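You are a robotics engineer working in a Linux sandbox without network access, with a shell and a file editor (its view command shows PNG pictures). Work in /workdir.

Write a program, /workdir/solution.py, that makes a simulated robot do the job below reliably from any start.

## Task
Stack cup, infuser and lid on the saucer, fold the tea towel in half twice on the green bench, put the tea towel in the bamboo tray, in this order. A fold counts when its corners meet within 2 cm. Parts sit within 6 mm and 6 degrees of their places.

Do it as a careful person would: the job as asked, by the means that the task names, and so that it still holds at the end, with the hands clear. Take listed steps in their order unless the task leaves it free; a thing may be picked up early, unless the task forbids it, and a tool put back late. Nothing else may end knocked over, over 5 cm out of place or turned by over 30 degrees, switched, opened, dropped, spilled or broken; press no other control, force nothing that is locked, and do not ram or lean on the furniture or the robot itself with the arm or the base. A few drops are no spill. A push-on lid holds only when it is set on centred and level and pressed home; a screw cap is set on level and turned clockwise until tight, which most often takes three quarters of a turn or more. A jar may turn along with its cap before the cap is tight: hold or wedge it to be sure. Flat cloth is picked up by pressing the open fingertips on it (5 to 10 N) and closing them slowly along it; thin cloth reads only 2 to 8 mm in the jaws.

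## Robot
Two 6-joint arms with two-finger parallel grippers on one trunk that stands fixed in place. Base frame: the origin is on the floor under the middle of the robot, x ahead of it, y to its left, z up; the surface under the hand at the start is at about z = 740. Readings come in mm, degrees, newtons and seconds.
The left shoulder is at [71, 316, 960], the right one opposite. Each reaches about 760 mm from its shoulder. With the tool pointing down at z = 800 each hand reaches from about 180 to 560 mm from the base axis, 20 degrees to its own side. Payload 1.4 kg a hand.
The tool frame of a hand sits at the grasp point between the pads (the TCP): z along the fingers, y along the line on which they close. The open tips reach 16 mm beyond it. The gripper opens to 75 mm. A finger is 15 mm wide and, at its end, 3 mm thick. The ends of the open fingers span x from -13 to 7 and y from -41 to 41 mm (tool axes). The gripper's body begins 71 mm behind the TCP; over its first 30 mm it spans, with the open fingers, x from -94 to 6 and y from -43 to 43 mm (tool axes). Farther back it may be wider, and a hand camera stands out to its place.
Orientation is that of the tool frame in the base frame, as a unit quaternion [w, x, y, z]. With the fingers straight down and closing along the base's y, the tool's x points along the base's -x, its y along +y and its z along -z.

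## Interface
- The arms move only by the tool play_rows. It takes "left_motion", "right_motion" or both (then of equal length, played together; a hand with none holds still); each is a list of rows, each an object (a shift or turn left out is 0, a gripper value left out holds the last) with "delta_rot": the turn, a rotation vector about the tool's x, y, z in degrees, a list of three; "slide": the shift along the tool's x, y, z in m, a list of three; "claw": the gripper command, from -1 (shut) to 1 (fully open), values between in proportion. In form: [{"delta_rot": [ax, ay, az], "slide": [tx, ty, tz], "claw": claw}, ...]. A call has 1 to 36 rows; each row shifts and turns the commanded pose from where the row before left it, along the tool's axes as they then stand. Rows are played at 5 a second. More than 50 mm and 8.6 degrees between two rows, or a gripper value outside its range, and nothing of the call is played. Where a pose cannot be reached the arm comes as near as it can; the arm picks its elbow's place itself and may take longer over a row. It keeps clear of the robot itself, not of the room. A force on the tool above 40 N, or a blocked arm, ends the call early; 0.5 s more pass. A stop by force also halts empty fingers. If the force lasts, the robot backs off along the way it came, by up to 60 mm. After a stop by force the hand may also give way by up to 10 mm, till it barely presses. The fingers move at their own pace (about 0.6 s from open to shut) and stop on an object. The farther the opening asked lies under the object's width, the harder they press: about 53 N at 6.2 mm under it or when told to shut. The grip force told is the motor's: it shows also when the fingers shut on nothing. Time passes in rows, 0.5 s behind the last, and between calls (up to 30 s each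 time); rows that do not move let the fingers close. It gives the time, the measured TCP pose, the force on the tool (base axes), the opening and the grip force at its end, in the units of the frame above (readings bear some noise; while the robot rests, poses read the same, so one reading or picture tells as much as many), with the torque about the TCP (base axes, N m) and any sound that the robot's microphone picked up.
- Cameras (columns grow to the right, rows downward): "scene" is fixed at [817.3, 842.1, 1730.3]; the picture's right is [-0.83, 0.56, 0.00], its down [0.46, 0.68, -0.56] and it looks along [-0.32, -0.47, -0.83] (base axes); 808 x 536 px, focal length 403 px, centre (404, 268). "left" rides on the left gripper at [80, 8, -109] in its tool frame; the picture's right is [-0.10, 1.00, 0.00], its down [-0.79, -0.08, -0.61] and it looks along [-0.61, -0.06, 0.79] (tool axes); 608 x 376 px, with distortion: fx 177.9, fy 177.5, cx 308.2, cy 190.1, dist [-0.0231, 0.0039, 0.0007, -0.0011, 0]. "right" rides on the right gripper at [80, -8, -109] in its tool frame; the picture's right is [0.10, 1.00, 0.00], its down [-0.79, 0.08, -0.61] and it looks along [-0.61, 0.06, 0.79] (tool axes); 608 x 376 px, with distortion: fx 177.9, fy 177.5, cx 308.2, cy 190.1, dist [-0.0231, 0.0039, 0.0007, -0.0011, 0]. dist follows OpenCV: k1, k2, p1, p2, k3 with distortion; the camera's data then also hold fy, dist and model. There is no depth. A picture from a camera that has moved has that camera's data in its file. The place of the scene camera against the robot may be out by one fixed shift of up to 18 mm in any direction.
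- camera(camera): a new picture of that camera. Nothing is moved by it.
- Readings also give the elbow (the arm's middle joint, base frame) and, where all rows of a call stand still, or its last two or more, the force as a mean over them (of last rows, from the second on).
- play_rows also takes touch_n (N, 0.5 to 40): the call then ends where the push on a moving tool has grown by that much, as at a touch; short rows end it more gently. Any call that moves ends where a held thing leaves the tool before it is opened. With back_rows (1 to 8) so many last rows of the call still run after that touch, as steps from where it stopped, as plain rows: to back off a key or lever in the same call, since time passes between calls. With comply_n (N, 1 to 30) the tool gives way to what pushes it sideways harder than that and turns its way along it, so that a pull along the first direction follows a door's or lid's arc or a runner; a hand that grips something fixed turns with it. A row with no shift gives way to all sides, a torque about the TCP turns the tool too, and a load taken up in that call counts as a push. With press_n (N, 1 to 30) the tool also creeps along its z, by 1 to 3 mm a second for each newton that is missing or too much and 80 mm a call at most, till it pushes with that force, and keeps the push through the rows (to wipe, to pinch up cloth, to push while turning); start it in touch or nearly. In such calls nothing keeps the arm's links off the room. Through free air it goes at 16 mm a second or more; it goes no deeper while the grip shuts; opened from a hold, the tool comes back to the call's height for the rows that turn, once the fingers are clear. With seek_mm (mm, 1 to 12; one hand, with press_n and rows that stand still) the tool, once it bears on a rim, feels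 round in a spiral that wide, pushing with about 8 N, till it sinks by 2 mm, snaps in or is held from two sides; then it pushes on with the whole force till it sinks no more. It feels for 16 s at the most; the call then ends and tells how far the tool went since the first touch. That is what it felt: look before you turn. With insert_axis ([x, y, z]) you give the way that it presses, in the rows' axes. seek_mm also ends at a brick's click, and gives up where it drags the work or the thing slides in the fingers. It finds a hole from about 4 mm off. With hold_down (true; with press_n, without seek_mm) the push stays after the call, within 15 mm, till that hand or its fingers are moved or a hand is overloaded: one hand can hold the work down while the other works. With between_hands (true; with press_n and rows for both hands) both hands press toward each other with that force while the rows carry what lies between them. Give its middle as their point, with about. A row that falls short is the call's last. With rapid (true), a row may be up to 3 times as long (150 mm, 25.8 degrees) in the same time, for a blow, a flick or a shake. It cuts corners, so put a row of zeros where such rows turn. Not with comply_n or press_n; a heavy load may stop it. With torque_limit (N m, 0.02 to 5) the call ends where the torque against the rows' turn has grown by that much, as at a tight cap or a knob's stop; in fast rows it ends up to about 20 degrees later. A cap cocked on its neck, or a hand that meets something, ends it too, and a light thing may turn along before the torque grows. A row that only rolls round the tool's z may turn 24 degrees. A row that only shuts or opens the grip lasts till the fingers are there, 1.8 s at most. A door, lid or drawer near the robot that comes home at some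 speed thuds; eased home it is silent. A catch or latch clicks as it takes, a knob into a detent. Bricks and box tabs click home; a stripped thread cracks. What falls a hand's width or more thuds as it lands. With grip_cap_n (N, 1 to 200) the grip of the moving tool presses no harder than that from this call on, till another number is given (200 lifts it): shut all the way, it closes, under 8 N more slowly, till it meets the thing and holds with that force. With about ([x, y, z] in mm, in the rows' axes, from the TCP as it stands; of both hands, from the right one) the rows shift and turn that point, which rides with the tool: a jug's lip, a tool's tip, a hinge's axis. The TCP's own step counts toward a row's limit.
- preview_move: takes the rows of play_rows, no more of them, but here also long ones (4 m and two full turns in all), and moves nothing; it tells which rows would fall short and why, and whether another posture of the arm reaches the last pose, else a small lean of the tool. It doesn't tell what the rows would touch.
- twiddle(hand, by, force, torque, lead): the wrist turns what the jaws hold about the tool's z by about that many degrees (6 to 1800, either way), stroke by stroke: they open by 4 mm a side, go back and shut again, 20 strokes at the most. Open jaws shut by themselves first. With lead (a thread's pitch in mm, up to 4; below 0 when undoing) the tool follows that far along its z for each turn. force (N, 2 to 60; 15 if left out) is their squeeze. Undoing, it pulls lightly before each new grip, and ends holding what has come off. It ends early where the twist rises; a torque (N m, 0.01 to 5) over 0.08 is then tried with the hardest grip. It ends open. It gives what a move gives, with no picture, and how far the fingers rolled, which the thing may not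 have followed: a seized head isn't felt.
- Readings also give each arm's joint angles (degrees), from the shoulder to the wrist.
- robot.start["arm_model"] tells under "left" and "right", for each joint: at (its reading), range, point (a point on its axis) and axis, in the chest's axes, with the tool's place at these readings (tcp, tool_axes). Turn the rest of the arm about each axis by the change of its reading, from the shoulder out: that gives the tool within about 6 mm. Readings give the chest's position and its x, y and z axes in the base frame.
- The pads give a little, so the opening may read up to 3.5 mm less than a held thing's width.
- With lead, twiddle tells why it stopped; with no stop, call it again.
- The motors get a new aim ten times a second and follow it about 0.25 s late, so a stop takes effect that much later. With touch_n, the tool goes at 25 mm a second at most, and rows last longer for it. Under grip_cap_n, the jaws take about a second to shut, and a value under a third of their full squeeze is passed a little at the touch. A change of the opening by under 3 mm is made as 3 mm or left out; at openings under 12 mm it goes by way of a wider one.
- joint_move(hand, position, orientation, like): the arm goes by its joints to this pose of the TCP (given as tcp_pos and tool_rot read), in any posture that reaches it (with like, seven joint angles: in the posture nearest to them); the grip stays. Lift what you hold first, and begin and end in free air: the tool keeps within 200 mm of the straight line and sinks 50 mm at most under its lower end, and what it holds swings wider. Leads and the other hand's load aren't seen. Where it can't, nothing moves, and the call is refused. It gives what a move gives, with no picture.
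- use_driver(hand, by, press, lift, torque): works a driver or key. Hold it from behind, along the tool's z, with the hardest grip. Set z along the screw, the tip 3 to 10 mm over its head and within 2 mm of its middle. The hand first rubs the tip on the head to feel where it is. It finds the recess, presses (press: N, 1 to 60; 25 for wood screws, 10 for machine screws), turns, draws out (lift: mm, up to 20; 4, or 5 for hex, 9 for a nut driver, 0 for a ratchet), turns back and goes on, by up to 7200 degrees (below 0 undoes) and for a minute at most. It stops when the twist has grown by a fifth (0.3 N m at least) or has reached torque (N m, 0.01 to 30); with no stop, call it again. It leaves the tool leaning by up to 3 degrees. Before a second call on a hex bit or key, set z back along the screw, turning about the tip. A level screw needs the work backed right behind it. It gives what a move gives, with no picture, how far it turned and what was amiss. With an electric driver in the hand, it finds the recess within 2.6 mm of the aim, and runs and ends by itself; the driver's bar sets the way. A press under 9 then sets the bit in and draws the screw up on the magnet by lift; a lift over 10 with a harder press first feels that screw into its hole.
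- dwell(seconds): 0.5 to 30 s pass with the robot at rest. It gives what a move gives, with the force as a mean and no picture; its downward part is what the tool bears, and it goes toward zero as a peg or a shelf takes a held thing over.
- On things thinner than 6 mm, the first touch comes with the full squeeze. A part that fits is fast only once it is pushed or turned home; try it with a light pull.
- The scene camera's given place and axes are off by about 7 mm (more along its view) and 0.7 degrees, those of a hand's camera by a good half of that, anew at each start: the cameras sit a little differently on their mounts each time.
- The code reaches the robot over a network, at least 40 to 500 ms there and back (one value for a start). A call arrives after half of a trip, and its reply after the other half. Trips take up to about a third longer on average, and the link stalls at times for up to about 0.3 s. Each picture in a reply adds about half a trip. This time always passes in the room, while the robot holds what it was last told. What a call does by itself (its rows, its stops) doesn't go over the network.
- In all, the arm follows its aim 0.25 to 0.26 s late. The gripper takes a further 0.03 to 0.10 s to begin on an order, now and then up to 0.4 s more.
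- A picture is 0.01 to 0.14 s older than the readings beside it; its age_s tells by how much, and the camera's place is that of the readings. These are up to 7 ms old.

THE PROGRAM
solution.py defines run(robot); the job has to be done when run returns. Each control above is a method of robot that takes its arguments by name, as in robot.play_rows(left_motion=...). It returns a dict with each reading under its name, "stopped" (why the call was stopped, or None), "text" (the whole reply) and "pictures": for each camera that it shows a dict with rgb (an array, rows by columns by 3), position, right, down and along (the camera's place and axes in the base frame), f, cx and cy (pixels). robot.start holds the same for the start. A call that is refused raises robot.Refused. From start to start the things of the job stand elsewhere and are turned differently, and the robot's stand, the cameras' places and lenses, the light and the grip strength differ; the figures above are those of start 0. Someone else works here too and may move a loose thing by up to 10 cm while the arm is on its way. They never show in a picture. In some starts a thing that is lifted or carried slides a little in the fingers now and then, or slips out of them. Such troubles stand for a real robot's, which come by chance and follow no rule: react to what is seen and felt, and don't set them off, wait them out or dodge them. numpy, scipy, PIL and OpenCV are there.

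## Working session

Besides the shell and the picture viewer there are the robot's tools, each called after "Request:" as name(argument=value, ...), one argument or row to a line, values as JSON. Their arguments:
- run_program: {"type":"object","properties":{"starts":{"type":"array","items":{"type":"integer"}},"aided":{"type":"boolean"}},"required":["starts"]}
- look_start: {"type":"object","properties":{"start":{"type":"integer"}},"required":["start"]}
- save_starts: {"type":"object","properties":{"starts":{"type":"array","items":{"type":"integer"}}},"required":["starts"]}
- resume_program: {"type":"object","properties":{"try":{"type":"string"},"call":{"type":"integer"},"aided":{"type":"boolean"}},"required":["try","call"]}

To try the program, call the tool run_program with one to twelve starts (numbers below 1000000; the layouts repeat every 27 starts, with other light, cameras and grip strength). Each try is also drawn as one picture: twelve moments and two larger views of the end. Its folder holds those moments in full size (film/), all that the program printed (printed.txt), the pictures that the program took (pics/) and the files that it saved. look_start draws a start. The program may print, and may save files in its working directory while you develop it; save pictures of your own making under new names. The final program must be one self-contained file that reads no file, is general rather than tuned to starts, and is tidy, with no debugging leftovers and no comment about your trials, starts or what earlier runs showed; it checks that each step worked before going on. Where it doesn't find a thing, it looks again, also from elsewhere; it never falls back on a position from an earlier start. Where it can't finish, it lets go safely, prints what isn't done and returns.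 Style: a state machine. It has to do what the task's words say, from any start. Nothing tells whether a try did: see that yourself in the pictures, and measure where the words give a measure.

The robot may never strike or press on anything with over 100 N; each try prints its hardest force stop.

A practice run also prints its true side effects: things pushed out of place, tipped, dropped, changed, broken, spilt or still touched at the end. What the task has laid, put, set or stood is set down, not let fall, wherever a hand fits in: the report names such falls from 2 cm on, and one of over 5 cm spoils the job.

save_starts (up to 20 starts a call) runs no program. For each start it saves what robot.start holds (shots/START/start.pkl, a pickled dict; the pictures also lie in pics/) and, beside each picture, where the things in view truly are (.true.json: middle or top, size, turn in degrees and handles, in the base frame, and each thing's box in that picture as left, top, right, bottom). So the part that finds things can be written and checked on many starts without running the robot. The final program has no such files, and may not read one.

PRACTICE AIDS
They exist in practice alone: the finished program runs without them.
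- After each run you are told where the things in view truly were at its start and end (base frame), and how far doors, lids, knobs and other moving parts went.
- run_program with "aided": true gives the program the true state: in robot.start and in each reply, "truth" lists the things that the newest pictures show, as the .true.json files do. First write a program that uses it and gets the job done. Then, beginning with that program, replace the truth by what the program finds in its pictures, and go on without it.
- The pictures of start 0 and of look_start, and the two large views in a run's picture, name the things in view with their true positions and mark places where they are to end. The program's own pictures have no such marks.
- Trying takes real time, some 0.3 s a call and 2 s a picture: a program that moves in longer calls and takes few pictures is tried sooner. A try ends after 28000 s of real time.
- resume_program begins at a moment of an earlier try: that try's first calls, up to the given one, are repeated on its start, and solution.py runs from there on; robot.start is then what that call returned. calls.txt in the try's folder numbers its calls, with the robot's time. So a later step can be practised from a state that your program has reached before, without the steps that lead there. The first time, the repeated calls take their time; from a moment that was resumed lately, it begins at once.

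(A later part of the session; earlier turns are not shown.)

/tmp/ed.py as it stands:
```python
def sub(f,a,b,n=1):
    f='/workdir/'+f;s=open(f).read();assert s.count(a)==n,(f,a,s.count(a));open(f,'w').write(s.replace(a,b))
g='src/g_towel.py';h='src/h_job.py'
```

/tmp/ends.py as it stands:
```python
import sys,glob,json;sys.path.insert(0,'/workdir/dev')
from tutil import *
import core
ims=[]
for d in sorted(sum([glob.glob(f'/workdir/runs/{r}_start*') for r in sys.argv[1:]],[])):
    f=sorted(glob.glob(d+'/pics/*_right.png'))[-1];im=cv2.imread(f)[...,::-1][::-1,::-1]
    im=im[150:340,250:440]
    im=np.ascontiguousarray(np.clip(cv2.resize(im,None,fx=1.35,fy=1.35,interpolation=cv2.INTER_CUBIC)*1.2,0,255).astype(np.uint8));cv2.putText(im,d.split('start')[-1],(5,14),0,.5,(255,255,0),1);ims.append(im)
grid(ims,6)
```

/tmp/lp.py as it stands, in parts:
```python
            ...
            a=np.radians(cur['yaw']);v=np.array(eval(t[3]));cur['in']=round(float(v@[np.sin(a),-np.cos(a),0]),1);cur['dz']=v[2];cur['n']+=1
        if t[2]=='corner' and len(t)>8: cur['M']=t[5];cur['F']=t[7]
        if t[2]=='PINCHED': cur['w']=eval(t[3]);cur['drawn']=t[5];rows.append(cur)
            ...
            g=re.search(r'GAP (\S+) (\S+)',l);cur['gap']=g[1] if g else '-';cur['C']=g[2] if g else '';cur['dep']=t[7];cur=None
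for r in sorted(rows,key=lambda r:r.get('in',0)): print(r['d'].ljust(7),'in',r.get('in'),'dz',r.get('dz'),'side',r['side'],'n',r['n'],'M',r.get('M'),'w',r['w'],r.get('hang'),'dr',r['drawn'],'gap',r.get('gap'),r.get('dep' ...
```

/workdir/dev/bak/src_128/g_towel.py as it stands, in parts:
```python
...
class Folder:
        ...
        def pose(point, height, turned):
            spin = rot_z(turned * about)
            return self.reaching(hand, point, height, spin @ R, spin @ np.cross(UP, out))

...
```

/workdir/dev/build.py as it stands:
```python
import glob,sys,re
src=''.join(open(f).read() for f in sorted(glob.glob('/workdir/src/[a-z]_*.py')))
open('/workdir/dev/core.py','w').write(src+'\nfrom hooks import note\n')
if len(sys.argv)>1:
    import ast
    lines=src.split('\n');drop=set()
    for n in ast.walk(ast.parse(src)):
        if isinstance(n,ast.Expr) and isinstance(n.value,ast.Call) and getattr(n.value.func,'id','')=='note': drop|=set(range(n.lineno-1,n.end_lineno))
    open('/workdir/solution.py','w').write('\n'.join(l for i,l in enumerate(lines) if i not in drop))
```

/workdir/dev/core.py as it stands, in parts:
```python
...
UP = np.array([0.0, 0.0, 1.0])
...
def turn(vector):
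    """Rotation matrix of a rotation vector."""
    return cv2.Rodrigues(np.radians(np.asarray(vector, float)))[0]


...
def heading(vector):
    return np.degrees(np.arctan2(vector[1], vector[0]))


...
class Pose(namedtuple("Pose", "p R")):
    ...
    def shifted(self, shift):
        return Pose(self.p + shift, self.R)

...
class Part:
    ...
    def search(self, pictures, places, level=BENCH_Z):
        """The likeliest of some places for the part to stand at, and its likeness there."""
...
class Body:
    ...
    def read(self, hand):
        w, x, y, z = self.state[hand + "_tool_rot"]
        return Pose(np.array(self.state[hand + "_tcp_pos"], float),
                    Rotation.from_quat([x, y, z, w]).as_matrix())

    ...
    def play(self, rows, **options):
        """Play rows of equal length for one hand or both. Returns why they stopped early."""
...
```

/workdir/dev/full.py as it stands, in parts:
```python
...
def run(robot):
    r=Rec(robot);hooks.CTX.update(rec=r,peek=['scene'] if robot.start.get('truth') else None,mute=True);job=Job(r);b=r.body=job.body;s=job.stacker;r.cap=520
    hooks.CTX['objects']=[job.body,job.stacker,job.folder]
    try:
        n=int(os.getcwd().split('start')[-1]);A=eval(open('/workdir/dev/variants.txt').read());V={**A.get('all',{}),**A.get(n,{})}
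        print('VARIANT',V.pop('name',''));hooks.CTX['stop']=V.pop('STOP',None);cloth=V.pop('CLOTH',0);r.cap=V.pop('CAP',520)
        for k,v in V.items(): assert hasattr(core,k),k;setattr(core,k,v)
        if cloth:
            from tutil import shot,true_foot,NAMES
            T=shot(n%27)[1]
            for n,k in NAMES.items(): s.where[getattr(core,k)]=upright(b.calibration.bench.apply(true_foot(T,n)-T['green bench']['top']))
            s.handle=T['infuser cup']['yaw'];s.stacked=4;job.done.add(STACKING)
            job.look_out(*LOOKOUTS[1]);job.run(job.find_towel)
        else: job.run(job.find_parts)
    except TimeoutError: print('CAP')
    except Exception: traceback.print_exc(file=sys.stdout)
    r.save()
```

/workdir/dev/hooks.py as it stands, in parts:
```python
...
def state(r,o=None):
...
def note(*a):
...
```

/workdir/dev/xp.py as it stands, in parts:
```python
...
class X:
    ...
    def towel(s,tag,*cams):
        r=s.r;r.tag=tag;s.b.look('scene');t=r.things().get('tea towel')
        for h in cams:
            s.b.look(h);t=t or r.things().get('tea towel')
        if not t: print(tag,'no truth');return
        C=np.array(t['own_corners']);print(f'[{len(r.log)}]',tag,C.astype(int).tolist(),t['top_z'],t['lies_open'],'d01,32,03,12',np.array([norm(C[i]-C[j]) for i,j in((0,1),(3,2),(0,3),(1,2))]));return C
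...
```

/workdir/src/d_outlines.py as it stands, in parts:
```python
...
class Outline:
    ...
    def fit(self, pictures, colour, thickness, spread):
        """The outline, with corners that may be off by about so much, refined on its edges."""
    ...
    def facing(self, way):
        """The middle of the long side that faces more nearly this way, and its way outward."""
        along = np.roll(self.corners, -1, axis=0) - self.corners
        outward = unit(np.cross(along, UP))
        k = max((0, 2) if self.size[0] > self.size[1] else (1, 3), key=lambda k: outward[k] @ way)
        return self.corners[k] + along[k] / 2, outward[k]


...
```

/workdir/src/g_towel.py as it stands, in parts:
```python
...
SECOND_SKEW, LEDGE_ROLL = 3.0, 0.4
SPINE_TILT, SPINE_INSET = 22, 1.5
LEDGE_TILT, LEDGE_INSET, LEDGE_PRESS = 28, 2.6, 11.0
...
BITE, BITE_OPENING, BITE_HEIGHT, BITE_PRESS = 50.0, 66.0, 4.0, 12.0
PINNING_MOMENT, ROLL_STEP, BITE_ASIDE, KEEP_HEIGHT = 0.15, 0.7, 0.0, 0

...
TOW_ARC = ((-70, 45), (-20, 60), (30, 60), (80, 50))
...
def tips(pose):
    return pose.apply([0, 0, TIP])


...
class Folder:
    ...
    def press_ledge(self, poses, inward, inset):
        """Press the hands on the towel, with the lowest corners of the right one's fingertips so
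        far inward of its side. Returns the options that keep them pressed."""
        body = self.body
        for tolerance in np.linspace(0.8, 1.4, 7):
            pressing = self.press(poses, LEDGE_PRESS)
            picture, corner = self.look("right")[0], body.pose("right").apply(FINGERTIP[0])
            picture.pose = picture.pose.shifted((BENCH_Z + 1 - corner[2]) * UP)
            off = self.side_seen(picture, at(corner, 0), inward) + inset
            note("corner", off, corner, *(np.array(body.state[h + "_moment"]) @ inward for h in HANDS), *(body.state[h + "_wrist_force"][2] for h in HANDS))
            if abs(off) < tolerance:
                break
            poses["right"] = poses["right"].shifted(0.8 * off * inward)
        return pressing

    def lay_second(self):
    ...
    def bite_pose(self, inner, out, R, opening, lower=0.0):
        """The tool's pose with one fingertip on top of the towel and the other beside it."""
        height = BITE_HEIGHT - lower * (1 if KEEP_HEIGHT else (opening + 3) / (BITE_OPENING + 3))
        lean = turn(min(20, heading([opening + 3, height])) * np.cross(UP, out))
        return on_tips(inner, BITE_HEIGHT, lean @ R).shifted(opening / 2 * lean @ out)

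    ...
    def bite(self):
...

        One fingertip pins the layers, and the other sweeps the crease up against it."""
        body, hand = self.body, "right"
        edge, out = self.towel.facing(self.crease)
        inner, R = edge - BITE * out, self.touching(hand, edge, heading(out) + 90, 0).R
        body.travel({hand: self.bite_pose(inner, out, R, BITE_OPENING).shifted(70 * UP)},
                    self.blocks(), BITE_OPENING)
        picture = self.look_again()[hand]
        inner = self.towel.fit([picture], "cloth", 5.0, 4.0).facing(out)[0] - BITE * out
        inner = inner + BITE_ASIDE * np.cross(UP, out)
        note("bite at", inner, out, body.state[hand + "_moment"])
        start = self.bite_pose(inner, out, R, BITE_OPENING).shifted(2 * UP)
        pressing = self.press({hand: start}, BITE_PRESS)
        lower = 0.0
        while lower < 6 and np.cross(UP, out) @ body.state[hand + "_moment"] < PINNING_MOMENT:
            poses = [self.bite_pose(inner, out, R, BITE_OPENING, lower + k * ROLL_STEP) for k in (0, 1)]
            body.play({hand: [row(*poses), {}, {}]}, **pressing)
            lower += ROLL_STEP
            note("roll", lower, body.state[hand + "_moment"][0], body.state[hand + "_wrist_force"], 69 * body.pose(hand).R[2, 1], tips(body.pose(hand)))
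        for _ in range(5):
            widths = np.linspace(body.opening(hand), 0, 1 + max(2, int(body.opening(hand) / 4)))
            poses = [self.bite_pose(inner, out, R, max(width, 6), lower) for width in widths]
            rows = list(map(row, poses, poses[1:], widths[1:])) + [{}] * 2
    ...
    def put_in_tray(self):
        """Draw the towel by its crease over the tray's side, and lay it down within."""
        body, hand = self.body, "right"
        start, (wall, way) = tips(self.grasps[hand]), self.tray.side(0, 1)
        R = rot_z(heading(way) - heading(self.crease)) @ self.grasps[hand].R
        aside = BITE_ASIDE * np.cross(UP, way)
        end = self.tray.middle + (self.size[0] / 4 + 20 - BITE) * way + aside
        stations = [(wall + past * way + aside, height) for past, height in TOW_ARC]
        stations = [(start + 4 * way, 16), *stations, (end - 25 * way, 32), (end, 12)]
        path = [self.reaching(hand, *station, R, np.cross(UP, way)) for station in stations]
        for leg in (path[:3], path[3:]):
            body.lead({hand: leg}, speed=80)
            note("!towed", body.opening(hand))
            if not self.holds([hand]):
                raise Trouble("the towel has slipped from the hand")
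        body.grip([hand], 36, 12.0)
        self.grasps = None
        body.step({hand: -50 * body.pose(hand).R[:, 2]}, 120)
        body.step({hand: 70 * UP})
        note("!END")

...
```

```bash
cd /workdir && sed -e "s/cur\['M'\]=t\[5\]/cur['M']=float(t[6]);cur['off']=t[3]/; s/key=lambda r:r.get('in',0)/key=lambda r:r.get('M',0)/; s/'in',r.get('in'),'dz',r.get('dz'),'side',r\['side'\]/'off',r.get('off')/" /tmp/lp.py > /tmp/rp.py; python3 /tmp/rp.py 144 146 147 155 156 | cut -c1-90; grep -c EMPTY runs/1{44,46,47,55,56}_start*/notes.txt | grep -v ":0"
```

```text
146_77  off 0.42 n 2 M -0.37 w [3.8, 2.4] [3.6, 2.4] dr 30.95 gap - d[233,173]
156_317 off 0.30 n 2 M -0.27 w [4.0, 4.0] [3.7, 4.0] dr 31.86 gap 16.7 d[164,160]
144_171 off 0.35 n 1 M -0.26 w [3.8, 4.4] [3.5, 4.3] dr 31.18 gap 12.0 d[166,159]
144_175 off -0.80 n 3 M -0.25 w [3.2, 7.4] None dr 18.20 gap - d[294,284]
144_175 off -0.73 n 1 M -0.23 w [4.2, 3.6] None dr 32.94 gap - d[290,293]
147_99  off -0.44 n 2 M -0.23 w [2.6, 2.6] [2.6, 1.9] dr 19.12 gap 63.0 d[142,169]
147_104 off 0.52 n 2 M -0.22 w [1.6, 3.4] [1.6, 2.8] dr 27.51 gap 25.6 d[158,160]
155_306 off 0.67 n 2 M -0.21 w [4.1, 4.9] [3.5, 4.6] dr 30.43 gap 12.7 d[162,156]
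146_60  off -0.94 n 6 M -0.2 w [3.6, 4.2] [3.4, 4.2] dr 31.46 gap 18.4 d[158,157]
146_72  off -0.00 n 1 M -0.2 w [2.9, 3.4] [2.9, 3.1] dr 28.16 gap 13.8 d[158,161]
156_312 off 0.40 n 3 M -0.2 w [3.7, 4.4] [3.3, 4.1] dr 29.20 gap 13.2 d[162,157]
146_57  off 0.61 n 2 M -0.19 w [3.3, 2.6] [3.3, 2.6] dr 22.07 gap - d[232,206]
156_314 off 0.95 n 5 M -0.19 w [4.1, 4.6] [3.5, 4.3] dr 29.32 gap 15.2 d[159,152]
144_166 off -0.21 n 1 M -0.18 w [2.8, 5.5] [2.5, 5.5] dr 27.37 gap 14.7 d[161,149]
144_181 off 0.74 n 1 M -0.18 w [3.8, 3.1] [3.4, 3.1] dr 33.25 gap 18.1 d[159,154]
146_67  off -0.98 n 4 M -0.18 w [4.2, 4.9] [3.6, 4.9] dr 31.45 gap 14.5 d[160,153]
155_300 off -0.39 n 3 M -0.18 w [3.3, 2.8] [3.3, 2.8] dr 32.28 gap 15.3 d[161,151]
144_162 off -0.55 n 6 M -0.17 w [4.6, 3.8] [4.1, 3.5] dr 30.48 gap 13.4 d[156,151]
146_54  off 0.04 n 4 M -0.17 w [4.0, 4.6] [4.0, 4.6] dr 29.89 gap 19.2 d[159,152]
156_313 off 0.16 n 3 M -0.16 w [2.8, 3.4] [2.8, 3.2] dr 32.39 gap 16.8 d[160,151]
147_100 off 0.40 n 3 M -0.15 w [4.3, 4.6] [3.8, 4.6] dr 30.63 gap 15.4 d[160,155]
147_82  off 0.81 n 4 M -0.15 w [4.1, 4.4] [3.7, 4.1] dr 29.64 gap 12.4 d[160,156]
147_84  off -0.78 n 2 M -0.15 w [2.7, 3.1] [2.7, 2.7] dr 28.11 gap 12.4 d[157,151]
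144_183 off -0.23 n 6 M -0.14 w [3.2, 4.1] [3.2, 4.1] dr 33.78 gap 18.9 d[158,157]
144_185 off 0.75 n 3 M -0.14 w [2.9, 2.9] [2.5, 2.7] dr 28.64 gap 17.8 d[160,158]
144_175 off 0.88 n 2 M -0.13 w [4.6, 2.3] [4.4, 2.3] dr 24.36 gap 43.4 d[162,154]
155_307 off 0.14 n 6 M -0.13 w [4.5, 4.5] [3.9, 4.3] dr 29.35 gap 15.0 d[159,152]
155_311 off 0.03 n 3 M -0.13 w [3.6, 4.4] [3.4, 4.4] dr 32.55 gap 16.2 d[161,153]
147_94  off 0.30 n 2 M -0.12 w [4.4, 3.5] [3.7, 3.0] dr 31.05 gap 15.0 d[158,155]
144_170 off 0.70 n 1 M -0.09 w [4.3, 3.6] [3.6, 3.2] dr 30.44 gap 11.2 d[158,156]
146_69  off -0.17 n 1 M -0.09 w [2.5, 2.8] [1.9, 2.8] dr 28.08 gap 17.6 d[160,155]
155_308 off -0.25 n 1 M -0.09 w [3.5, 3.5] [3.5, 3.1] dr 31.50 gap 17.3 d[159,158]
156_323 off 0.04 n 3 M -0.09 w [3.8, 4.5] [3.8, 4.5] dr 31.16 gap 14.5 d[162,157]
156_320 off 0.43 n 1 M -0.08 w [4.5, 4.5] [1.8, 4.5] dr 24.79 gap 26.6 d[158,164]
144_172 off -0.30 n 1 M -0.04 w [4.2, 3.3] [3.7, 3.1] dr 30.18 gap 19.3 d[158,153]
144_188 off -0.98 n 4 M -0.04 w [3.5, 4.3] [3.5, 4.3] dr 28.70 gap 14.5 d[160,160]
147_81  off -0.49 n 1 M -0.02 w [2.8, 6.2] [2.5, 6.2] dr 28.51 gap 20.3 d[161,152]
156_318 off 0.05 n 2 M -0.02 w [3.4, 3.4] [3.0, 3.4] dr 30.48 gap 16.7 d[158,154]
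155_303 off -0.65 n 1 M -0.01 w [4.1, 4.6] [3.6, 4.5] dr 31.93 gap 16.2 d[162,153]
146_55  off 0.48 n 4 M -0.0 w [4.0, 3.4] [3.7, 3.4] dr 30.23 gap 13.2 d[157,155]
146_58  off 0.62 n 3 M 0.0 w [2.8, 2.8] [2.6, 2.8] dr 24.84 gap 15.1 d[159,155]
147_87  off -0.87 n 3 M -0.0 w [3.8, 4.1] [3.5, 3.8] dr 34.19 gap None None
155_301 off 0.27 n 1 M 0.0 w [0.6, 4.2] None dr 18.04 gap - d[304,314]
155_305 off -0.52 n 1 M -0.0 w [5.0, 4.9] [2.7, 4.8] dr 31.64 gap 18.9 d[162,155]
155_309 off -0.18 n 1 M 0.01 w [3.5, 4.8] [3.4, 4.6] dr 31.84 gap 16.7 d[163,158]
155_310 off -0.29 n 1 M 0.01 w [4.2, 4.7] [3.4, 4.4] dr 32.20 gap 16.7 d[161,154]
146_64  off 0.25 n 1 M 0.02 w [4.1, 4.8] [3.3, 4.4] dr 30.43 gap 16.7 d[161,151]
156_315 off -0.52 n 1 M 0.05 w [3.8, 5.3] [3.4, 4.9] dr 31.13 gap 14.5 d[163,155]
156_322 off 0.52 n 2 M 0.07 w [4.2, 4.5] [3.6, 4.2] dr 30.44 gap 15.3 d[156,153]
155_302 off -0.47 n 1 M 0.08 w [4.0, 3.2] [3.6, 3.2] dr 30.52 gap 14.7 d[161,150]
146_78  off 0.34 n 3 M 0.09 w [3.5, 4.5] [3.5, 4.2] dr 30.32 gap 14.7 d[157,158]
156_321 off -0.40 n 2 M 0.09 w [0.0, 3.0] None dr 16.64 gap - d[307,314]
146_76  off -0.28 n 1 M 0.11 w [3.8, 3.0] [3.5, 3.0] dr 32.62 gap 14.9 d[161,156]
147_83  off -0.37 n 1 M 0.11 w [2.9, 3.2] [1.9, 3.2] dr 29.79 gap 16.6 d[163,161]
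156_316 off 0.10 n 1 M 0.11 w [4.2, 3.2] [3.8, 2.9] dr 31.93 gap 17.1 d[162,156]
155_304 off -0.79 n 1 M 0.13 w [4.2, 4.4] [3.7, 4.2] dr 34.32 gap 17.8 d[161,155]
147_89  off -0.62 n 5 M 0.14 w [4.0, 4.8] [3.5, 4.8] dr 28.34 gap 13.4 d[163,153]
155_301 off 0.61 n 1 M 0.16 w [3.4, 2.9] [3.2, 2.8] dr 28.24 gap 18.1 d[160,154]
146_58  off -0.77 n 1 M 0.17 w [0.0, 2.0] None dr 17.67 gap - d[310,317]
156_321 off 0.21 n 1 M 0.19 w [4.4, 4.1] [4.1, 4.1] dr 29.92 gap 24.1 d[166,158]
156_319 off -0.16 n 2 M 0.25 w [3.8, 4.1] [3.5, 4.1] dr 28.23 gap 18.0 d[163,154]
147_88  off 0.14 n 2 M 0.31 w [4.3, 4.3] [3.9, 4.3] dr 31.83 gap 14.7 d[163,151]
runs/144_start175/notes.txt:1
runs/147_start84/notes.txt:1
runs/147_start99/notes.txt:1
```

```bash
cd /workdir && python3 - <<'E'
exec(open('/tmp/ed.py').read())
f='src/g_towel.py'
sub(f,"PINNING_MOMENT, ROLL_STEP, BITE_ASIDE, KEEP_HEIGHT = 0.15, 0.7, 0.0, 0",
"PINNING_MOMENT, ROLL_STEP, NARROW_BITE, NARROW_PIN, NARROW_DROP = 0.15, 0.7, 50.0, 0, 0.0\nLEVEL_MOMENT, LEVEL_GAIN = 0.13, 1.8")
sub(f,"SPINE_TILT, SPINE_INSET = 22, 1.5","SPINE_TILT, SPINE_INSET = 22, 1.0")
sub(f,'''        height = BITE_HEIGHT - lower * (1 if KEEP_HEIGHT else (opening + 3) / (BITE_OPENING + 3))
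        lean = turn(min(20, heading([opening + 3, height])) * np.cross(UP, out))
''','''        lean = turn(min(20, heading([opening + 3, BITE_HEIGHT - lower])) * np.cross(UP, out))
''')
sub(f,'''        inner = self.towel.fit([picture], "cloth", 5.0, 4.0).facing(out)[0] - BITE * out
        inner = inner + BITE_ASIDE * np.cross(UP, out)
        note("bite at", inner, out, body.state[hand + "_moment"])
''','''        seen = self.towel.fit([picture], "cloth", 5.0, 4.0)
        edge = seen.facing(out)[0]
        depth = (edge - self.towel.facing(-out)[0]) @ out
        self.narrow = narrow = depth < self.size[0] / 2 + 14
        bite = NARROW_BITE if narrow else BITE
        inner = edge - bite * out
        self.reach = depth / 2 + 10 - bite
        note("bite at", inner, out, depth, narrow, seen)
''')
sub(f,"        while lower < 6 and np","        while (NARROW_PIN or not narrow) and lower < 6 and np")
sub(f,'''        aside = BITE_ASIDE * np.cross(UP, way)
        end = self.tray.middle + (self.size[0] / 4 + 20 - BITE) * way + aside
        stations = [(wall + past * way + aside, height) for past, height in TOW_ARC]
''','''        end = self.tray.middle + self.reach * way
        stations = [(wall + past * way, height - self.narrow * NARROW_DROP) for past, height in TOW_ARC]
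''')
sub(f,'''            if abs(off) < tolerance:
                break
            poses["right"] = poses["right"].shifted(0.8 * off * inward)
        return pressing
''','''            astray = [(body.pose(hand).p - poses[hand].p) @ inward for hand in poses if hand == "left"]
            if max(map(abs, [off, *np.multiply(astray, 0.7)])) < tolerance:
                break
            poses["right"] = poses["right"].shifted(0.8 * off * inward)
        self.level(list(poses), inward, pressing)
        return pressing

    def level(self, hands, axis, pressing):
        """Roll the pressed hands about an axis until both fingertips of each bear alike."""
        body = self.body
        for _ in range(4):
            moments = {hand: axis @ body.state[hand + "_moment"] for hand in hands}
            note("level", *moments.values(), *(tips(body.pose(hand)) for hand in hands))
            if max(map(abs, moments.values())) < LEVEL_MOMENT:
                return
            rolls = {hand: LEVEL_GAIN * moments[hand] * axis @ body.pose(hand).R for hand in hands}
            body.play({hand: [{"delta_rot": rolls[hand].tolist()}, {}, {}] for hand in hands},
                      **pressing)
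''')
V={'all':{'CLOTH':1}}
for i in range(12):
    V[324+i]={'name':'N1','NARROW_BITE':34.,'NARROW_PIN':1}
    V[336+i]={'name':'N2','NARROW_DROP':10.}
open('dev/variants.txt','w').write(str(V))
E
python3 dev/build.py && grep -n "def facing" -A8 src/d_outlines.py && grep -n "def press_ledge" -A34 src/g_towel.py
```

```text
95:    def facing(self, way):
96-        """The middle of the long side that faces more nearly this way, and its way outward."""
97-        along = np.roll(self.corners, -1, axis=0) - self.corners
98-        outward = unit(np.cross(along, UP))
99-        k = max((0, 2) if self.size[0] > self.size[1] else (1, 3), key=lambda k: outward[k] @ way)
100-        return self.corners[k] + along[k] / 2, outward[k]
101-
102-
103-def cross_section(picture, origin, inward):
397:    def press_ledge(self, poses, inward, inset):
398-        """Press the hands on the towel, with the lowest corners of the right one's fingertips so
399-        far inward of its side. Returns the options that keep them pressed."""
400-        body = self.body
401-        for tolerance in np.linspace(0.8, 1.4, 7):
402-            pressing = self.press(poses, LEDGE_PRESS)
403-            picture, corner = self.look("right")[0], body.pose("right").apply(FINGERTIP[0])
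404-            picture.pose = picture.pose.shifted((BENCH_Z + 1 - corner[2]) * UP)
405-            off = self.side_seen(picture, at(corner, 0), inward) + inset
406-            note("corner", off, corner, *(np.array(body.state[h + "_moment"]) @ inward for h in HANDS), *(body.state[h + "_wrist_force"][2] for h in HANDS))
407-            astray = [(body.pose(hand).p - poses[hand].p) @ inward for hand in poses if hand == "left"]
408-            if max(map(abs, [off, *np.multiply(astray, 0.7)])) < tolerance:
409-                break
410-            poses["right"] = poses["right"].shifted(0.8 * off * inward)
411-        self.level(list(poses), inward, pressing)
412-        return pressing
413-
414-    def level(self, hands, axis, pressing):
415-        """Roll the pressed hands about an axis until both fingertips of each bear alike."""
416-        body = self.body
417-        for _ in range(4):
418-            moments = {hand: axis @ body.state[hand + "_moment"] for hand in hands}
419-            note("level", *moments.values(), *(tips(body.pose(hand)) for hand in hands))
420-            if max(map(abs, moments.values())) < LEVEL_MOMENT:
421-                return
422-            rolls = {hand: LEVEL_GAIN * moments[hand] * axis @ body.pose(hand).R for hand in hands}
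423-            body.play({hand: [{"delta_rot": rolls[hand].tolist()}, {}, {}] for hand in hands},
424-                      **pressing)
425-
426-    def lay_second(self):
427-        """Lay the half towel down folded, and draw its layers taut."""
428-        way, paths = self.plan_laying(self.second_ways())
429-        self.lift(stretch(paths, (0, 1, 2)))
430-        self.body.lead(stretch(paths, (3, 4, 5, 6)), speed=100)
431-        self.body.lead(stretch(paths, (7, 8)), speed=70)
```

Request:
run_program(
  starts=[324,325,326,327,328,329,330,331,332,333,334,335],
  aided=true,
)

```text
start 324: the program ran to its end; ended at 234 s after 187 calls; force stops 0; side effects: none; picture: runs/157_start324/film.png
truly, at the start (base frame, mm): saucer middle [477.0, 398.0, 748.0], turned -87.0 degrees; infuser cup middle [308.0, 425.0, 776.0], turned 109.0 degrees; steel infuser middle [432.0, 558.0, 769.0], turned 110.0 degrees; cup lid middle [693.0, 327.0, 755.0], turned -67.0 degrees; tea towel middle [421.0, 46.0, 741.0], its own corners [[256.0, -173.0, 741.0], [566.0, -190.0, 741.0], [589.0, 267.0, 741.0], [275.0, 281.0, 743.0]], 99% lying open; green bench top [595.0, 50.0, 740.0], turned -90.0 degrees; linen tray top [445.0, -320.0, 745.0], turned -90.0 degrees; bamboo tray middle [445.0, -320.0, 755.0], turned -90.0 degrees
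truly, at the end (base frame, mm): saucer middle [477.0, 398.0, 748.0], turned -87.0 degrees; infuser cup middle [308.0, 425.0, 776.0], turned 109.0 degrees; steel infuser middle [432.0, 558.0, 769.0], turned 110.0 degrees; cup lid middle [693.0, 327.0, 755.0], turned -67.0 degrees; tea towel middle [447.0, -314.0, 749.0], its own corners [[549.0, -237.0, 746.0], [558.0, -255.0, 751.0], [556.0, -229.0, 750.0], [554.0, -231.0, 748.0]], 26% lying open; green bench top [595.0, 50.0, 740.0], turned -90.0 degrees; linen tray top [445.0, -320.0, 745.0], turned -90.0 degrees; bamboo tray middle [445.0, -320.0, 755.0], turned -90.0 degrees
VARIANT N1
done: stack the tea set
done: fold the towel twice
done: put the towel in the tray

start 325: the program ran to its end; ended at 211 s after 201 calls; force stops 0; side effects: none; picture: runs/157_start325/film.png
truly, at the start (base frame, mm): saucer middle [372.0, 409.0, 748.0], turned 120.0 degrees; infuser cup middle [217.0, 299.0, 776.0], turned 70.0 degrees; steel infuser middle [336.0, 251.0, 769.0], turned 128.0 degrees; cup lid middle [661.0, 382.0, 755.0], turned 94.0 degrees; tea towel middle [337.0, -52.0, 741.0], its own corners [[176.0, -274.0, 741.0], [487.0, -285.0, 741.0], [500.0, 172.0, 741.0], [186.0, 180.0, 743.0]], 99% lying open; green bench top [495.0, -50.0, 740.0], turned -90.0 degrees; linen tray top [345.0, -420.0, 745.0], turned -90.0 degrees
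truly, at the end (base frame, mm): saucer middle [372.0, 409.0, 748.0], turned 120.0 degrees; infuser cup middle [217.0, 299.0, 776.0], turned 70.0 degrees; steel infuser middle [336.0, 251.0, 769.0], turned 128.0 degrees; cup lid middle [661.0, 382.0, 755.0], turned 94.0 degrees; tea towel middle [347.0, -402.0, 749.0], its own corners [[455.0, -330.0, 746.0], [447.0, -337.0, 751.0], [462.0, -329.0, 750.0], [462.0, -329.0, 748.0]], 26% lying open; green bench top [495.0, -50.0, 740.0], turned -90.0 degrees; linen tray top [345.0, -420.0, 745.0], turned -90.0 degrees; bamboo tray middle [345.0, -420.0, 755.0], turned -90.0 degrees
VARIANT N1
done: stack the tea set
done: fold the towel twice
done: put the towel in the tray

start 326: the program ran to its end; ended at 176 s after 185 calls; force stops 0; side effects: none; picture: runs/157_start326/film.png
truly, at the start (base frame, mm): saucer middle [454.0, 390.0, 748.0], turned -82.0 degrees; infuser cup middle [258.0, 361.0, 776.0], turned -133.0 degrees; steel infuser middle [590.0, 336.0, 769.0], turned 100.0 degrees; cup lid middle [391.0, 543.0, 755.0], turned -126.0 degrees; tea towel middle [424.0, 60.0, 741.0], its own corners [[269.0, -166.0, 741.0], [579.0, -169.0, 741.0], [582.0, 288.0, 741.0], [268.0, 288.0, 743.0]], 98% lying open; green bench top [545.0, 50.0, 740.0], turned -90.0 degrees; linen tray top [395.0, -320.0, 745.0], turned -90.0 degrees; bamboo tray middle [395.0, -320.0, 755.0], turned -90.0 degrees
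truly, at the end (base frame, mm): saucer middle [454.0, 390.0, 748.0], turned -82.0 degrees; infuser cup middle [258.0, 361.0, 776.0], turned -133.0 degrees; steel infuser middle [590.0, 336.0, 769.0], turned 100.0 degrees; cup lid middle [391.0, 543.0, 755.0], turned -126.0 degrees; tea towel middle [389.0, -318.0, 748.0], its own corners [[487.0, -236.0, 746.0], [485.0, -236.0, 751.0], [493.0, -230.0, 749.0], [490.0, -230.0, 748.0]], 26% lying open; green bench top [545.0, 50.0, 740.0], turned -90.0 degrees; linen tray top [395.0, -320.0, 745.0], turned -90.0 degrees; bamboo tray middle [395.0, -320.0, 755.0], turned -90.0 degrees
VARIANT N1
done: stack the tea set
done: fold the towel twice
done: put the towel in the tray

start 327: the program ran to its end; ended at 201 s after 159 calls; force stops 0; side effects: none; picture: runs/157_start327/film.png
truly, at the start (base frame, mm): saucer middle [475.0, 334.0, 748.0], turned -93.0 degrees; infuser cup middle [268.0, 405.0, 776.0], turned 66.0 degrees; steel infuser middle [715.0, 350.0, 769.0], turned -149.0 degrees; cup lid middle [452.0, 471.0, 755.0], turned 133.0 degrees; tea towel middle [471.0, 16.0, 741.0], its own corners [[325.0, -216.0, 741.0], [636.0, -207.0, 741.0], [619.0, 250.0, 741.0], [305.0, 238.0, 743.0]], 99% lying open; green bench top [545.0, 0.0, 740.0], turned -90.0 degrees; linen tray top [395.0, -370.0, 745.0], turned -90.0 degrees; bamboo tray middle [395.0, -370.0, 755.0], turned -90.0 degrees
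truly, at the end (base frame, mm): saucer middle [475.0, 334.0, 748.0], turned -93.0 degrees; infuser cup middle [268.0, 405.0, 776.0], turned 66.0 degrees; steel infuser middle [715.0, 350.0, 769.0], turned -149.0 degrees; cup lid middle [452.0, 471.0, 755.0], turned 133.0 degrees; tea towel middle [398.0, -359.0, 749.0], its own corners [[504.0, -285.0, 746.0], [505.0, -297.0, 751.0], [512.0, -282.0, 750.0], [510.0, -283.0, 748.0]], 26% lying open; green bench top [545.0, 0.0, 740.0], turned -90.0 degrees; linen tray top [395.0, -370.0, 745.0], turned -90.0 degrees; bamboo tray middle [395.0, -370.0, 755.0], turned -90.0 degrees
VARIANT N1
done: stack the tea set
done: fold the towel twice
done: put the towel in the tray

start 328: the program ran to its end; ended at 217 s after 212 calls; force stops 0; side effects: none; picture: runs/157_start328/film.png
truly, at the start (base frame, mm): saucer middle [438.0, 134.0, 748.0], turned 90.0 degrees; infuser cup middle [281.0, 247.0, 776.0], turned 86.0 degrees; steel infuser middle [660.0, 63.0, 769.0], turned 37.0 degrees; cup lid middle [560.0, 215.0, 755.0], turned -119.0 degrees; tea towel middle [385.0, -203.0, 741.0], its own corners [[236.0, -434.0, 741.0], [547.0, -428.0, 741.0], [536.0, 30.0, 741.0], [222.0, 21.0, 743.0]], 98% lying open; green bench top [545.0, -200.0, 740.0], turned -90.0 degrees; linen tray top [395.0, -570.0, 745.0], turned -90.0 degrees
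truly, at the end (base frame, mm): saucer middle [438.0, 134.0, 748.0], turned 90.0 degrees; infuser cup middle [281.0, 247.0, 776.0], turned 86.0 degrees; steel infuser middle [660.0, 63.0, 769.0], turned 37.0 degrees; cup lid middle [560.0, 215.0, 755.0], turned -119.0 degrees; tea towel middle [397.0, -563.0, 749.0], its own corners [[507.0, -500.0, 746.0], [499.0, -495.0, 751.0], [514.0, -490.0, 749.0], [511.0, -490.0, 748.0]], 26% lying open; green bench top [545.0, -200.0, 740.0], turned -90.0 degrees; linen tray top [395.0, -570.0, 745.0], turned -90.0 degrees; bamboo tray middle [395.0, -570.0, 755.0], turned -90.0 degrees
VARIANT N1
done: stack the tea set
done: fold the towel twice
done: put the towel in the tray

start 329: the program ran to its end; ended at 209 s after 200 calls; force stops 0; side effects: none; picture: runs/157_start329/film.png
truly, at the start (base frame, mm): saucer middle [473.0, 415.0, 748.0], turned -103.0 degrees; infuser cup middle [319.0, 376.0, 776.0], turned 65.0 degrees; steel infuser middle [652.0, 495.0, 769.0], turned -136.0 degrees; cup lid middle [688.0, 261.0, 755.0], turned -98.0 degrees; tea towel middle [427.0, 63.0, 741.0], its own corners [[295.0, -177.0, 741.0], [604.0, -150.0, 741.0], [561.0, 306.0, 741.0], [249.0, 275.0, 743.0]], 99% lying open; green bench top [595.0, 50.0, 740.0], turned -90.0 degrees; linen tray top [445.0, -320.0, 745.0], turned -90.0 degrees; bamboo tray middle [445.0, -320.0, 755.0], turned -90.0 degrees
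truly, at the end (base frame, mm): saucer middle [473.0, 415.0, 748.0], turned -103.0 degrees; infuser cup middle [319.0, 376.0, 776.0], turned 65.0 degrees; steel infuser middle [652.0, 495.0, 769.0], turned -136.0 degrees; cup lid middle [688.0, 261.0, 755.0], turned -98.0 degrees; tea towel middle [448.0, -320.0, 749.0], its own corners [[556.0, -251.0, 746.0], [556.0, -247.0, 751.0], [562.0, -246.0, 749.0], [560.0, -247.0, 748.0]], 26% lying open; green bench top [595.0, 50.0, 740.0], turned -90.0 degrees; linen tray top [445.0, -320.0, 745.0], turned -90.0 degrees; bamboo tray middle [445.0, -320.0, 755.0], turned -90.0 degrees
VARIANT N1
done: stack the tea set
done: fold the towel twice
done: put the towel in the tray

start 330: the program ran to its end; ended at 221 s after 230 calls; force stops 0; side effects: none; picture: runs/157_start330/film.png
truly, at the start (base frame, mm): saucer middle [333.0, 410.0, 748.0], turned 154.0 degrees; infuser cup middle [327.0, 246.0, 776.0], turned -26.0 degrees; steel infuser middle [656.0, 260.0, 769.0], turned 69.0 degrees; cup lid middle [628.0, 418.0, 755.0], turned 18.0 degrees; tea towel middle [429.0, -55.0, 741.0], its own corners [[280.0, -285.0, 741.0], [591.0, -280.0, 741.0], [580.0, 178.0, 741.0], [266.0, 169.0, 743.0]], 98% lying open; green bench top [545.0, -50.0, 740.0], turned -90.0 degrees; linen tray top [395.0, -420.0, 745.0], turned -90.0 degrees
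truly, at the end (base frame, mm): saucer middle [333.0, 410.0, 748.0], turned 154.0 degrees; infuser cup middle [327.0, 246.0, 776.0], turned -26.0 degrees; steel infuser middle [656.0, 260.0, 769.0], turned 69.0 degrees; cup lid middle [628.0, 418.0, 755.0], turned 18.0 degrees; tea towel middle [401.0, -409.0, 749.0], its own corners [[511.0, -340.0, 746.0], [504.0, -346.0, 751.0], [515.0, -334.0, 749.0], [515.0, -336.0, 748.0]], 26% lying open; green bench top [545.0, -50.0, 740.0], turned -90.0 degrees; linen tray top [395.0, -420.0, 745.0], turned -90.0 degrees; bamboo tray middle [395.0, -420.0, 755.0], turned -90.0 degrees
VARIANT N1
done: stack the tea set
done: fold the towel twice
done: put the towel in the tray

start 331: the program ran to its end; ended at 215 s after 194 calls; force stops 0; side effects: none; picture: runs/157_start331/film.png
truly, at the start (base frame, mm): saucer middle [441.0, 368.0, 748.0], turned -89.0 degrees; infuser cup middle [276.0, 360.0, 776.0], turned -112.0 degrees; steel infuser middle [682.0, 299.0, 769.0], turned -16.0 degrees; cup lid middle [537.0, 513.0, 755.0], turned 176.0 degrees; tea towel middle [452.0, 55.0, 741.0], its own corners [[325.0, -188.0, 741.0], [633.0, -154.0, 741.0], [582.0, 300.0, 741.0], [270.0, 263.0, 743.0]], 99% lying open; green bench top [545.0, 50.0, 740.0], turned -90.0 degrees; linen tray top [395.0, -320.0, 745.0], turned -90.0 degrees; bamboo tray middle [395.0, -320.0, 755.0], turned -90.0 degrees
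truly, at the end (base frame, mm): saucer middle [441.0, 368.0, 748.0], turned -89.0 degrees; infuser cup middle [276.0, 360.0, 776.0], turned -112.0 degrees; steel infuser middle [682.0, 299.0, 769.0], turned -16.0 degrees; cup lid middle [537.0, 513.0, 755.0], turned 176.0 degrees; tea towel middle [392.0, -306.0, 749.0], its own corners [[495.0, -229.0, 746.0], [493.0, -240.0, 752.0], [504.0, -224.0, 750.0], [502.0, -225.0, 748.0]], 27% lying open; green bench top [545.0, 50.0, 740.0], turned -90.0 degrees; linen tray top [395.0, -320.0, 745.0], turned -90.0 degrees; bamboo tray middle [395.0, -320.0, 755.0], turned -90.0 degrees
VARIANT N1
done: stack the tea set
done: fold the towel twice
done: put the towel in the tray

start 332: the program ran to its end; ended at 166 s after 188 calls; force stops 0; side effects: none; picture: runs/157_start332/film.png
truly, at the start (base frame, mm): saucer middle [486.0, 256.0, 748.0], turned -90.0 degrees; infuser cup middle [264.0, 371.0, 776.0], turned -104.0 degrees; steel infuser middle [743.0, 234.0, 769.0], turned 163.0 degrees; cup lid middle [476.0, 386.0, 755.0], turned -95.0 degrees; tea towel middle [397.0, -30.0, 741.0], its own corners [[229.0, -247.0, 741.0], [539.0, -268.0, 741.0], [567.0, 189.0, 741.0], [254.0, 207.0, 743.0]], 99% lying open; green bench top [545.0, -50.0, 740.0], turned -90.0 degrees; linen tray top [395.0, -420.0, 745.0], turned -90.0 degrees
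truly, at the end (base frame, mm): saucer middle [486.0, 256.0, 748.0], turned -90.0 degrees; infuser cup middle [264.0, 371.0, 776.0], turned -104.0 degrees; steel infuser middle [743.0, 234.0, 769.0], turned 163.0 degrees; cup lid middle [476.0, 386.0, 755.0], turned -95.0 degrees; tea towel middle [398.0, -408.0, 749.0], its own corners [[505.0, -339.0, 746.0], [508.0, -351.0, 751.0], [515.0, -335.0, 750.0], [511.0, -335.0, 748.0]], 27% lying open; green bench top [545.0, -50.0, 740.0], turned -90.0 degrees; linen tray top [395.0, -420.0, 745.0], turned -90.0 degrees; bamboo tray middle [395.0, -420.0, 755.0], turned -90.0 degrees
VARIANT N1
done: stack the tea set
done: fold the towel twice
done: put the towel in the tray

start 333: the program ran to its end; ended at 264 s after 183 calls; force stops 0; side effects: none; picture: runs/157_start333/film.png
truly, at the start (base frame, mm): saucer middle [403.0, 325.0, 748.0], turned -98.0 degrees; infuser cup middle [216.0, 439.0, 776.0], turned 62.0 degrees; steel infuser middle [615.0, 293.0, 769.0], turned -113.0 degrees; cup lid middle [432.0, 503.0, 755.0], turned -6.0 degrees; tea towel middle [351.0, 26.0, 741.0], its own corners [[189.0, -196.0, 741.0], [500.0, -207.0, 741.0], [515.0, 250.0, 741.0], [201.0, 259.0, 743.0]], 99% lying open; green bench top [495.0, 0.0, 740.0], turned -90.0 degrees; linen tray top [345.0, -370.0, 745.0], turned -90.0 degrees; bamboo tray middle [345.0, -370.0, 755.0], turned -90.0 degrees
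truly, at the end (base frame, mm): saucer middle [403.0, 325.0, 748.0], turned -98.0 degrees; infuser cup middle [216.0, 439.0, 776.0], turned 62.0 degrees; steel infuser middle [615.0, 293.0, 769.0], turned -113.0 degrees; cup lid middle [432.0, 503.0, 755.0], turned -6.0 degrees; tea towel middle [347.0, -370.0, 749.0], its own corners [[462.0, -309.0, 746.0], [459.0, -303.0, 751.0], [467.0, -304.0, 749.0], [463.0, -304.0, 747.0]], 25% lying open; green bench top [495.0, 0.0, 740.0], turned -90.0 degrees; linen tray top [345.0, -370.0, 745.0], turned -90.0 degrees; bamboo tray middle [345.0, -370.0, 755.0], turned -90.0 degrees
VARIANT N1
done: stack the tea set
done: fold the towel twice
done: put the towel in the tray

start 334: the program ran to its end; ended at 207 s after 214 calls; force stops 0; side effects: none; picture: runs/157_start334/film.png
truly, at the start (base frame, mm): saucer middle [479.0, 338.0, 748.0], turned -84.0 degrees; infuser cup middle [338.0, 399.0, 776.0], turned -90.0 degrees; steel infuser middle [713.0, 211.0, 769.0], turned -85.0 degrees; cup lid middle [514.0, 471.0, 755.0], turned -59.0 degrees; tea towel middle [443.0, 15.0, 741.0], its own corners [[304.0, -222.0, 741.0], [614.0, -203.0, 741.0], [584.0, 254.0, 741.0], [271.0, 232.0, 743.0]], 99% lying open; green bench top [595.0, 0.0, 740.0], turned -90.0 degrees; linen tray top [445.0, -370.0, 745.0], turned -90.0 degrees
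truly, at the end (base frame, mm): saucer middle [479.0, 338.0, 748.0], turned -84.0 degrees; infuser cup middle [338.0, 399.0, 776.0], turned -90.0 degrees; steel infuser middle [713.0, 211.0, 769.0], turned -85.0 degrees; cup lid middle [514.0, 471.0, 755.0], turned -59.0 degrees; tea towel middle [453.0, -363.0, 749.0], its own corners [[565.0, -306.0, 746.0], [568.0, -313.0, 751.0], [576.0, -300.0, 749.0], [571.0, -300.0, 748.0]], 27% lying open; green bench top [595.0, 0.0, 740.0], turned -90.0 degrees; linen tray top [445.0, -370.0, 745.0], turned -90.0 degrees; bamboo tray middle [445.0, -370.0, 755.0], turned -90.0 degrees
VARIANT N1
done: stack the tea set
done: fold the towel twice
done: put the towel in the tray

start 335: the program ran to its end; ended at 331 s after 224 calls; force stops 0; side effects: none; picture: runs/157_start335/film.png
truly, at the start (base frame, mm): saucer middle [363.0, 295.0, 748.0], turned -97.0 degrees; infuser cup middle [214.0, 260.0, 776.0], turned 90.0 degrees; steel infuser middle [627.0, 168.0, 769.0], turned -136.0 degrees; cup lid middle [457.0, 450.0, 755.0], turned -41.0 degrees; tea towel middle [336.0, -20.0, 741.0], its own corners [[184.0, -248.0, 741.0], [495.0, -247.0, 741.0], [490.0, 211.0, 741.0], [176.0, 206.0, 743.0]], 99% lying open; green bench top [495.0, -50.0, 740.0], turned -90.0 degrees; linen tray top [345.0, -420.0, 745.0], turned -90.0 degrees; bamboo tray middle [345.0, -420.0, 755.0], turned -90.0 degrees
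truly, at the end (base frame, mm): saucer middle [363.0, 295.0, 748.0], turned -97.0 degrees; infuser cup middle [214.0, 260.0, 776.0], turned 90.0 degrees; steel infuser middle [645.0, 174.0, 769.0], turned -124.0 degrees; cup lid middle [457.0, 450.0, 755.0], turned -41.0 degrees; tea towel middle [347.0, -421.0, 749.0], its own corners [[458.0, -355.0, 746.0], [454.0, -349.0, 751.0], [462.0, -348.0, 749.0], [459.0, -349.0, 747.0]], 25% lying open; green bench top [495.0, -50.0, 740.0], turned -90.0 degrees; linen tray top [345.0, -420.0, 745.0], turned -90.0 degrees; bamboo tray middle [345.0, -420.0, 755.0], turned -90.0 degrees
VARIANT N1
done: stack the tea set
done: fold the towel twice
done: put the towel in the tray
```

```bash
cd /workdir; cat > /tmp/cv.py <<'E'
import sys,glob,re,numpy as np
for d in sorted(sum([glob.glob(f'/workdir/runs/{r}_start*') for r in sys.argv[1:]],[])):
    L=open(d+'/notes.txt').read().split('\n');N='\n'.join(L)
    i=[k for k,l in enumerate(L) if 'bite at' in l]
    if not i: print(d,'no bite');continue
    i=i[0];ba=L[i].split();G=lambda l:(lambda m:(float(m[1]),np.array(eval(m[2])),np.array(eval(m[3])),m[4]))(re.search(r'GAP (\S+) (\S+) at (\S+) top (\S+)',l))
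    g0=G([l for l in L[:i] if 'GAP' in l][-1]);dist=(g0[2]-eval(ba[4]))@-np.array(eval(ba[5]))
    R=[l for l in L[i:] if re.search('BITTEN|towed|!END',l)]
    s=lambda a:str(a.tolist()).replace(' ','')
    b=R[0].split()
    print(d[-3:],f'dep {ba[6][:3]} {ba[7][0]} dist {dist:.0f} roll {sum("roll " in l for l in L)} lag {float(b[4]):4.1f} w',*[l.split()[3][:3] for l in R[:3]],'top',*[G(l)[3][:3] for l in R],'| gap',g0[0],'->',G(R[-1])[0],'y0',s(g0[1][:,1]),'dy',*[s((G(l)[1]-g0[1])[:,1]) for l in R[:3]],'x',s(g0[1][:,0]),s(G(R[-1])[1][:,0]),'mv',s((G(R[0])[2]-g0[2])[:2]))
E
python3 /tmp/cv.py 157; python3 /tmp/lp.py 157; for d in runs/157_start*; do grep " level " $d/notes.txt | awk '{printf "%s/%s ", $4,$5}'; echo; done; python3 /tmp/ends.py 157
```

```text
324 dep 163 T dist 127 roll 4 lag  5.4 w 7.0 5.2 5.5 top 772 810 780 768 | gap 14.5 -> 26.1 y0 [-7,1,4,3] dy [2,-7,2,1] [4,-13,5,4] [8,-18,5,4] x [-4,-1,4,0] [-5,4,2,0] mv [0,-5]
325 dep 173 F dist 125 roll 3 lag  3.8 w 10. 9.9 9.9 top 760 809 772 769 | gap 12.1 -> 17.3 y0 [-6,1,3,1] dy [1,0,0,1] [2,-4,1,1] [8,-6,-1,0] x [-4,-2,3,2] [-1,-10,6,6] mv [-2,-1]
326 dep 163 T dist 128 roll 3 lag -0.2 w 3.9 3.4 3.4 top 763 811 782 763 | gap 15.3 -> 10.2 y0 [-7,0,5,3] dy [0,-1,0,1] [1,-2,0,0] [4,-3,-2,-1] x [-4,0,5,0] [-2,-4,4,1] mv [-3,1]
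327 dep 163 T dist 129 roll 4 lag  7.4 w 9.8 9.0 9.0 top 759 809 769 768 | gap 13.1 -> 16.6 y0 [-5,-1,4,3] dy [0,-1,0,-1] [2,-6,2,1] [7,-9,1,1] x [-5,1,4,-1] [-4,-3,4,2] mv [-1,-4]
328 dep 164 T dist 128 roll 3 lag  4.2 w 5.1 4.3 4.3 top 763 810 772 766 | gap 19.0 -> 15.9 y0 [-11,2,5,4] dy [1,-1,0,1] [3,-3,0,0] [5,-4,-1,0] x [-5,-3,5,2] [-1,-9,6,3] mv [1,-6]
329 dep 163 T dist 126 roll 3 lag  1.0 w 6.8 3.1 3.1 top 761 809 776 764 | gap 16.6 -> 8.4 y0 [-8,1,4,2] dy [1,0,0,0] [2,0,0,0] [5,0,-2,-1] x [-6,-1,5,1] [-2,-3,3,1] mv [-1,-3]
330 dep 161 T dist 127 roll 4 lag  5.4 w 9.3 8.4 8.4 top 765 808 773 770 | gap 13.0 -> 16.4 y0 [-7,1,5,2] dy [0,-2,0,1] [2,-6,1,2] [6,-9,0,1] x [-2,-1,3,1] [0,-7,4,4] mv [-1,-2]
331 dep 176 F dist 124 roll 3 lag  4.3 w 5.1 4.1 4.1 top 773 812 782 769 | gap 15.2 -> 19.5 y0 [-7,3,3,0] dy [2,-4,2,2] [3,-10,3,4] [8,-13,2,5] x [-5,-3,6,3] [-3,-6,6,4] mv [2,-7]
332 dep 164 T dist 127 roll 4 lag  3.2 w 9.9 9.3 9.3 top 760 808 770 766 | gap 14.5 -> 17.5 y0 [-7,0,4,2] dy [1,0,0,1] [4,-8,3,3] [8,-11,1,2] x [-3,-2,5,-1] [-5,-2,5,1] mv [-1,-2]
333 dep 160 T dist 121 roll 4 lag  4.7 w 7.6 4.1 3.4 top 764 811 777 772 | gap 15.4 -> 8.4 y0 [-10,3,3,3] dy [1,0,0,0] [3,0,-1,0] [5,-1,-2,-2] x [-3,-2,4,0] [-1,-4,4,0] mv [0,-6]
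334 dep 179 F dist 121 roll 2 lag -2.5 w 3.2 3.0 3.2 top 776 816 790 762 | gap 15.1 -> 15.4 y0 [-5,-1,4,3] dy [0,0,-1,0] [1,-1,-1,0] [4,-8,1,2] x [-6,-1,6,1] [-5,-2,6,1] mv [0,-2]
335 dep 162 T dist 126 roll 3 lag  0.7 w 6.7 3.2 3.2 top 763 814 781 764 | gap 14.9 -> 8.8 y0 [-9,1,6,2] dy [0,0,0,0] [1,0,0,0] [4,0,-4,-1] x [-2,-2,3,0] [0,-4,4,1] mv [-2,2]
157_335 in -0.9 dz -1.5 side -4.4 n 7 M 0.08 w [3.1, 3.2] [3.1, 3.1] dr 27.25 gap 15.3 d[161,161]
157_331 in -0.6 dz 0.1 side -4.37 n 6 M -0.19 w [3.5, 3.5] [3.5, 3.5] dr 31.05 gap 15.2 d[159,154]
157_325 in -0.3 dz 0.0 side -4.19 n 5 M -0.09 w [3.6, 3.6] [3.6, 3.0] dr 30.37 gap 13.1 d[159,153]
157_324 in -0.2 dz -0.5 side -4.67 n 1 M -0.04 w [4.1, 3.3] [3.7, 3.3] dr 30.93 gap 14.7 d[158,151]
157_333 in -0.2 dz -0.2 side -3.75 n 3 M -0.04 w [3.6, 3.4] [3.4, 2.9] dr 29.72 gap 15.4 d[159,156]
157_328 in 0.1 dz -0.1 side -5.41 n 3 M 0.36 w [2.7, 5.9] [2.3, 5.9] dr 27.76 gap 20.3 d[161,157]
157_334 in 0.1 dz 0.2 side -4.45 n 5 M 0.22 w [2.7, 5.7] [2.4, 5.4] dr 31.31 gap 16.4 d[163,155]
157_327 in 0.3 dz 0.2 side -4.42 n 1 M 0.21 w [4.2, 5.0] [3.6, 4.8] dr 31.07 gap 14.5 d[162,152]
157_329 in 0.4 dz -0.9 side -4.51 n 4 M 0.06 w [3.4, 4.3] [3.4, 4.3] dr 31.31 gap 16.6 d[158,153]
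157_330 in 0.4 dz 0.7 side -4.21 n 3 M 0.05 w [3.8, 4.8] [3.8, 4.6] dr 26.95 gap 12.4 d[161,156]
157_326 in 0.6 dz -0.4 side -4.23 n 1 M -0.01 w [3.6, 3.4] [3.4, 3.3] dr 31.14 gap 16.5 d[159,154]
157_332 in 0.9 dz 0.6 side -4.98 n 1 M -0.01 w [2.7, 3.4] [2.7, 3.4] dr 30.38 gap 16.6 d[161,155]
-0.04/-0.02 
-0.09/-0.08 
-0.01/0.02 
0.21/0.01 -0.11/-0.01 
0.36/0.08 0.27/0.03 0.22/0.08 0.26/0.07 
0.06/-0.13 
0.27/-0.16 -0.13/-0.02 -0.10/[397.9,-151.5,744.7] 
-0.19/-0.07 0.27/-0.09 -0.33/-0.05 -0.01/0.30 
-0.01/-0.02 
-0.04/-0.05 
0.22/-0.05 -0.21/-0.07 -0.20/-0.08 0.32/0.14 
0.08/-0.17 -0.09/-0.13 
```

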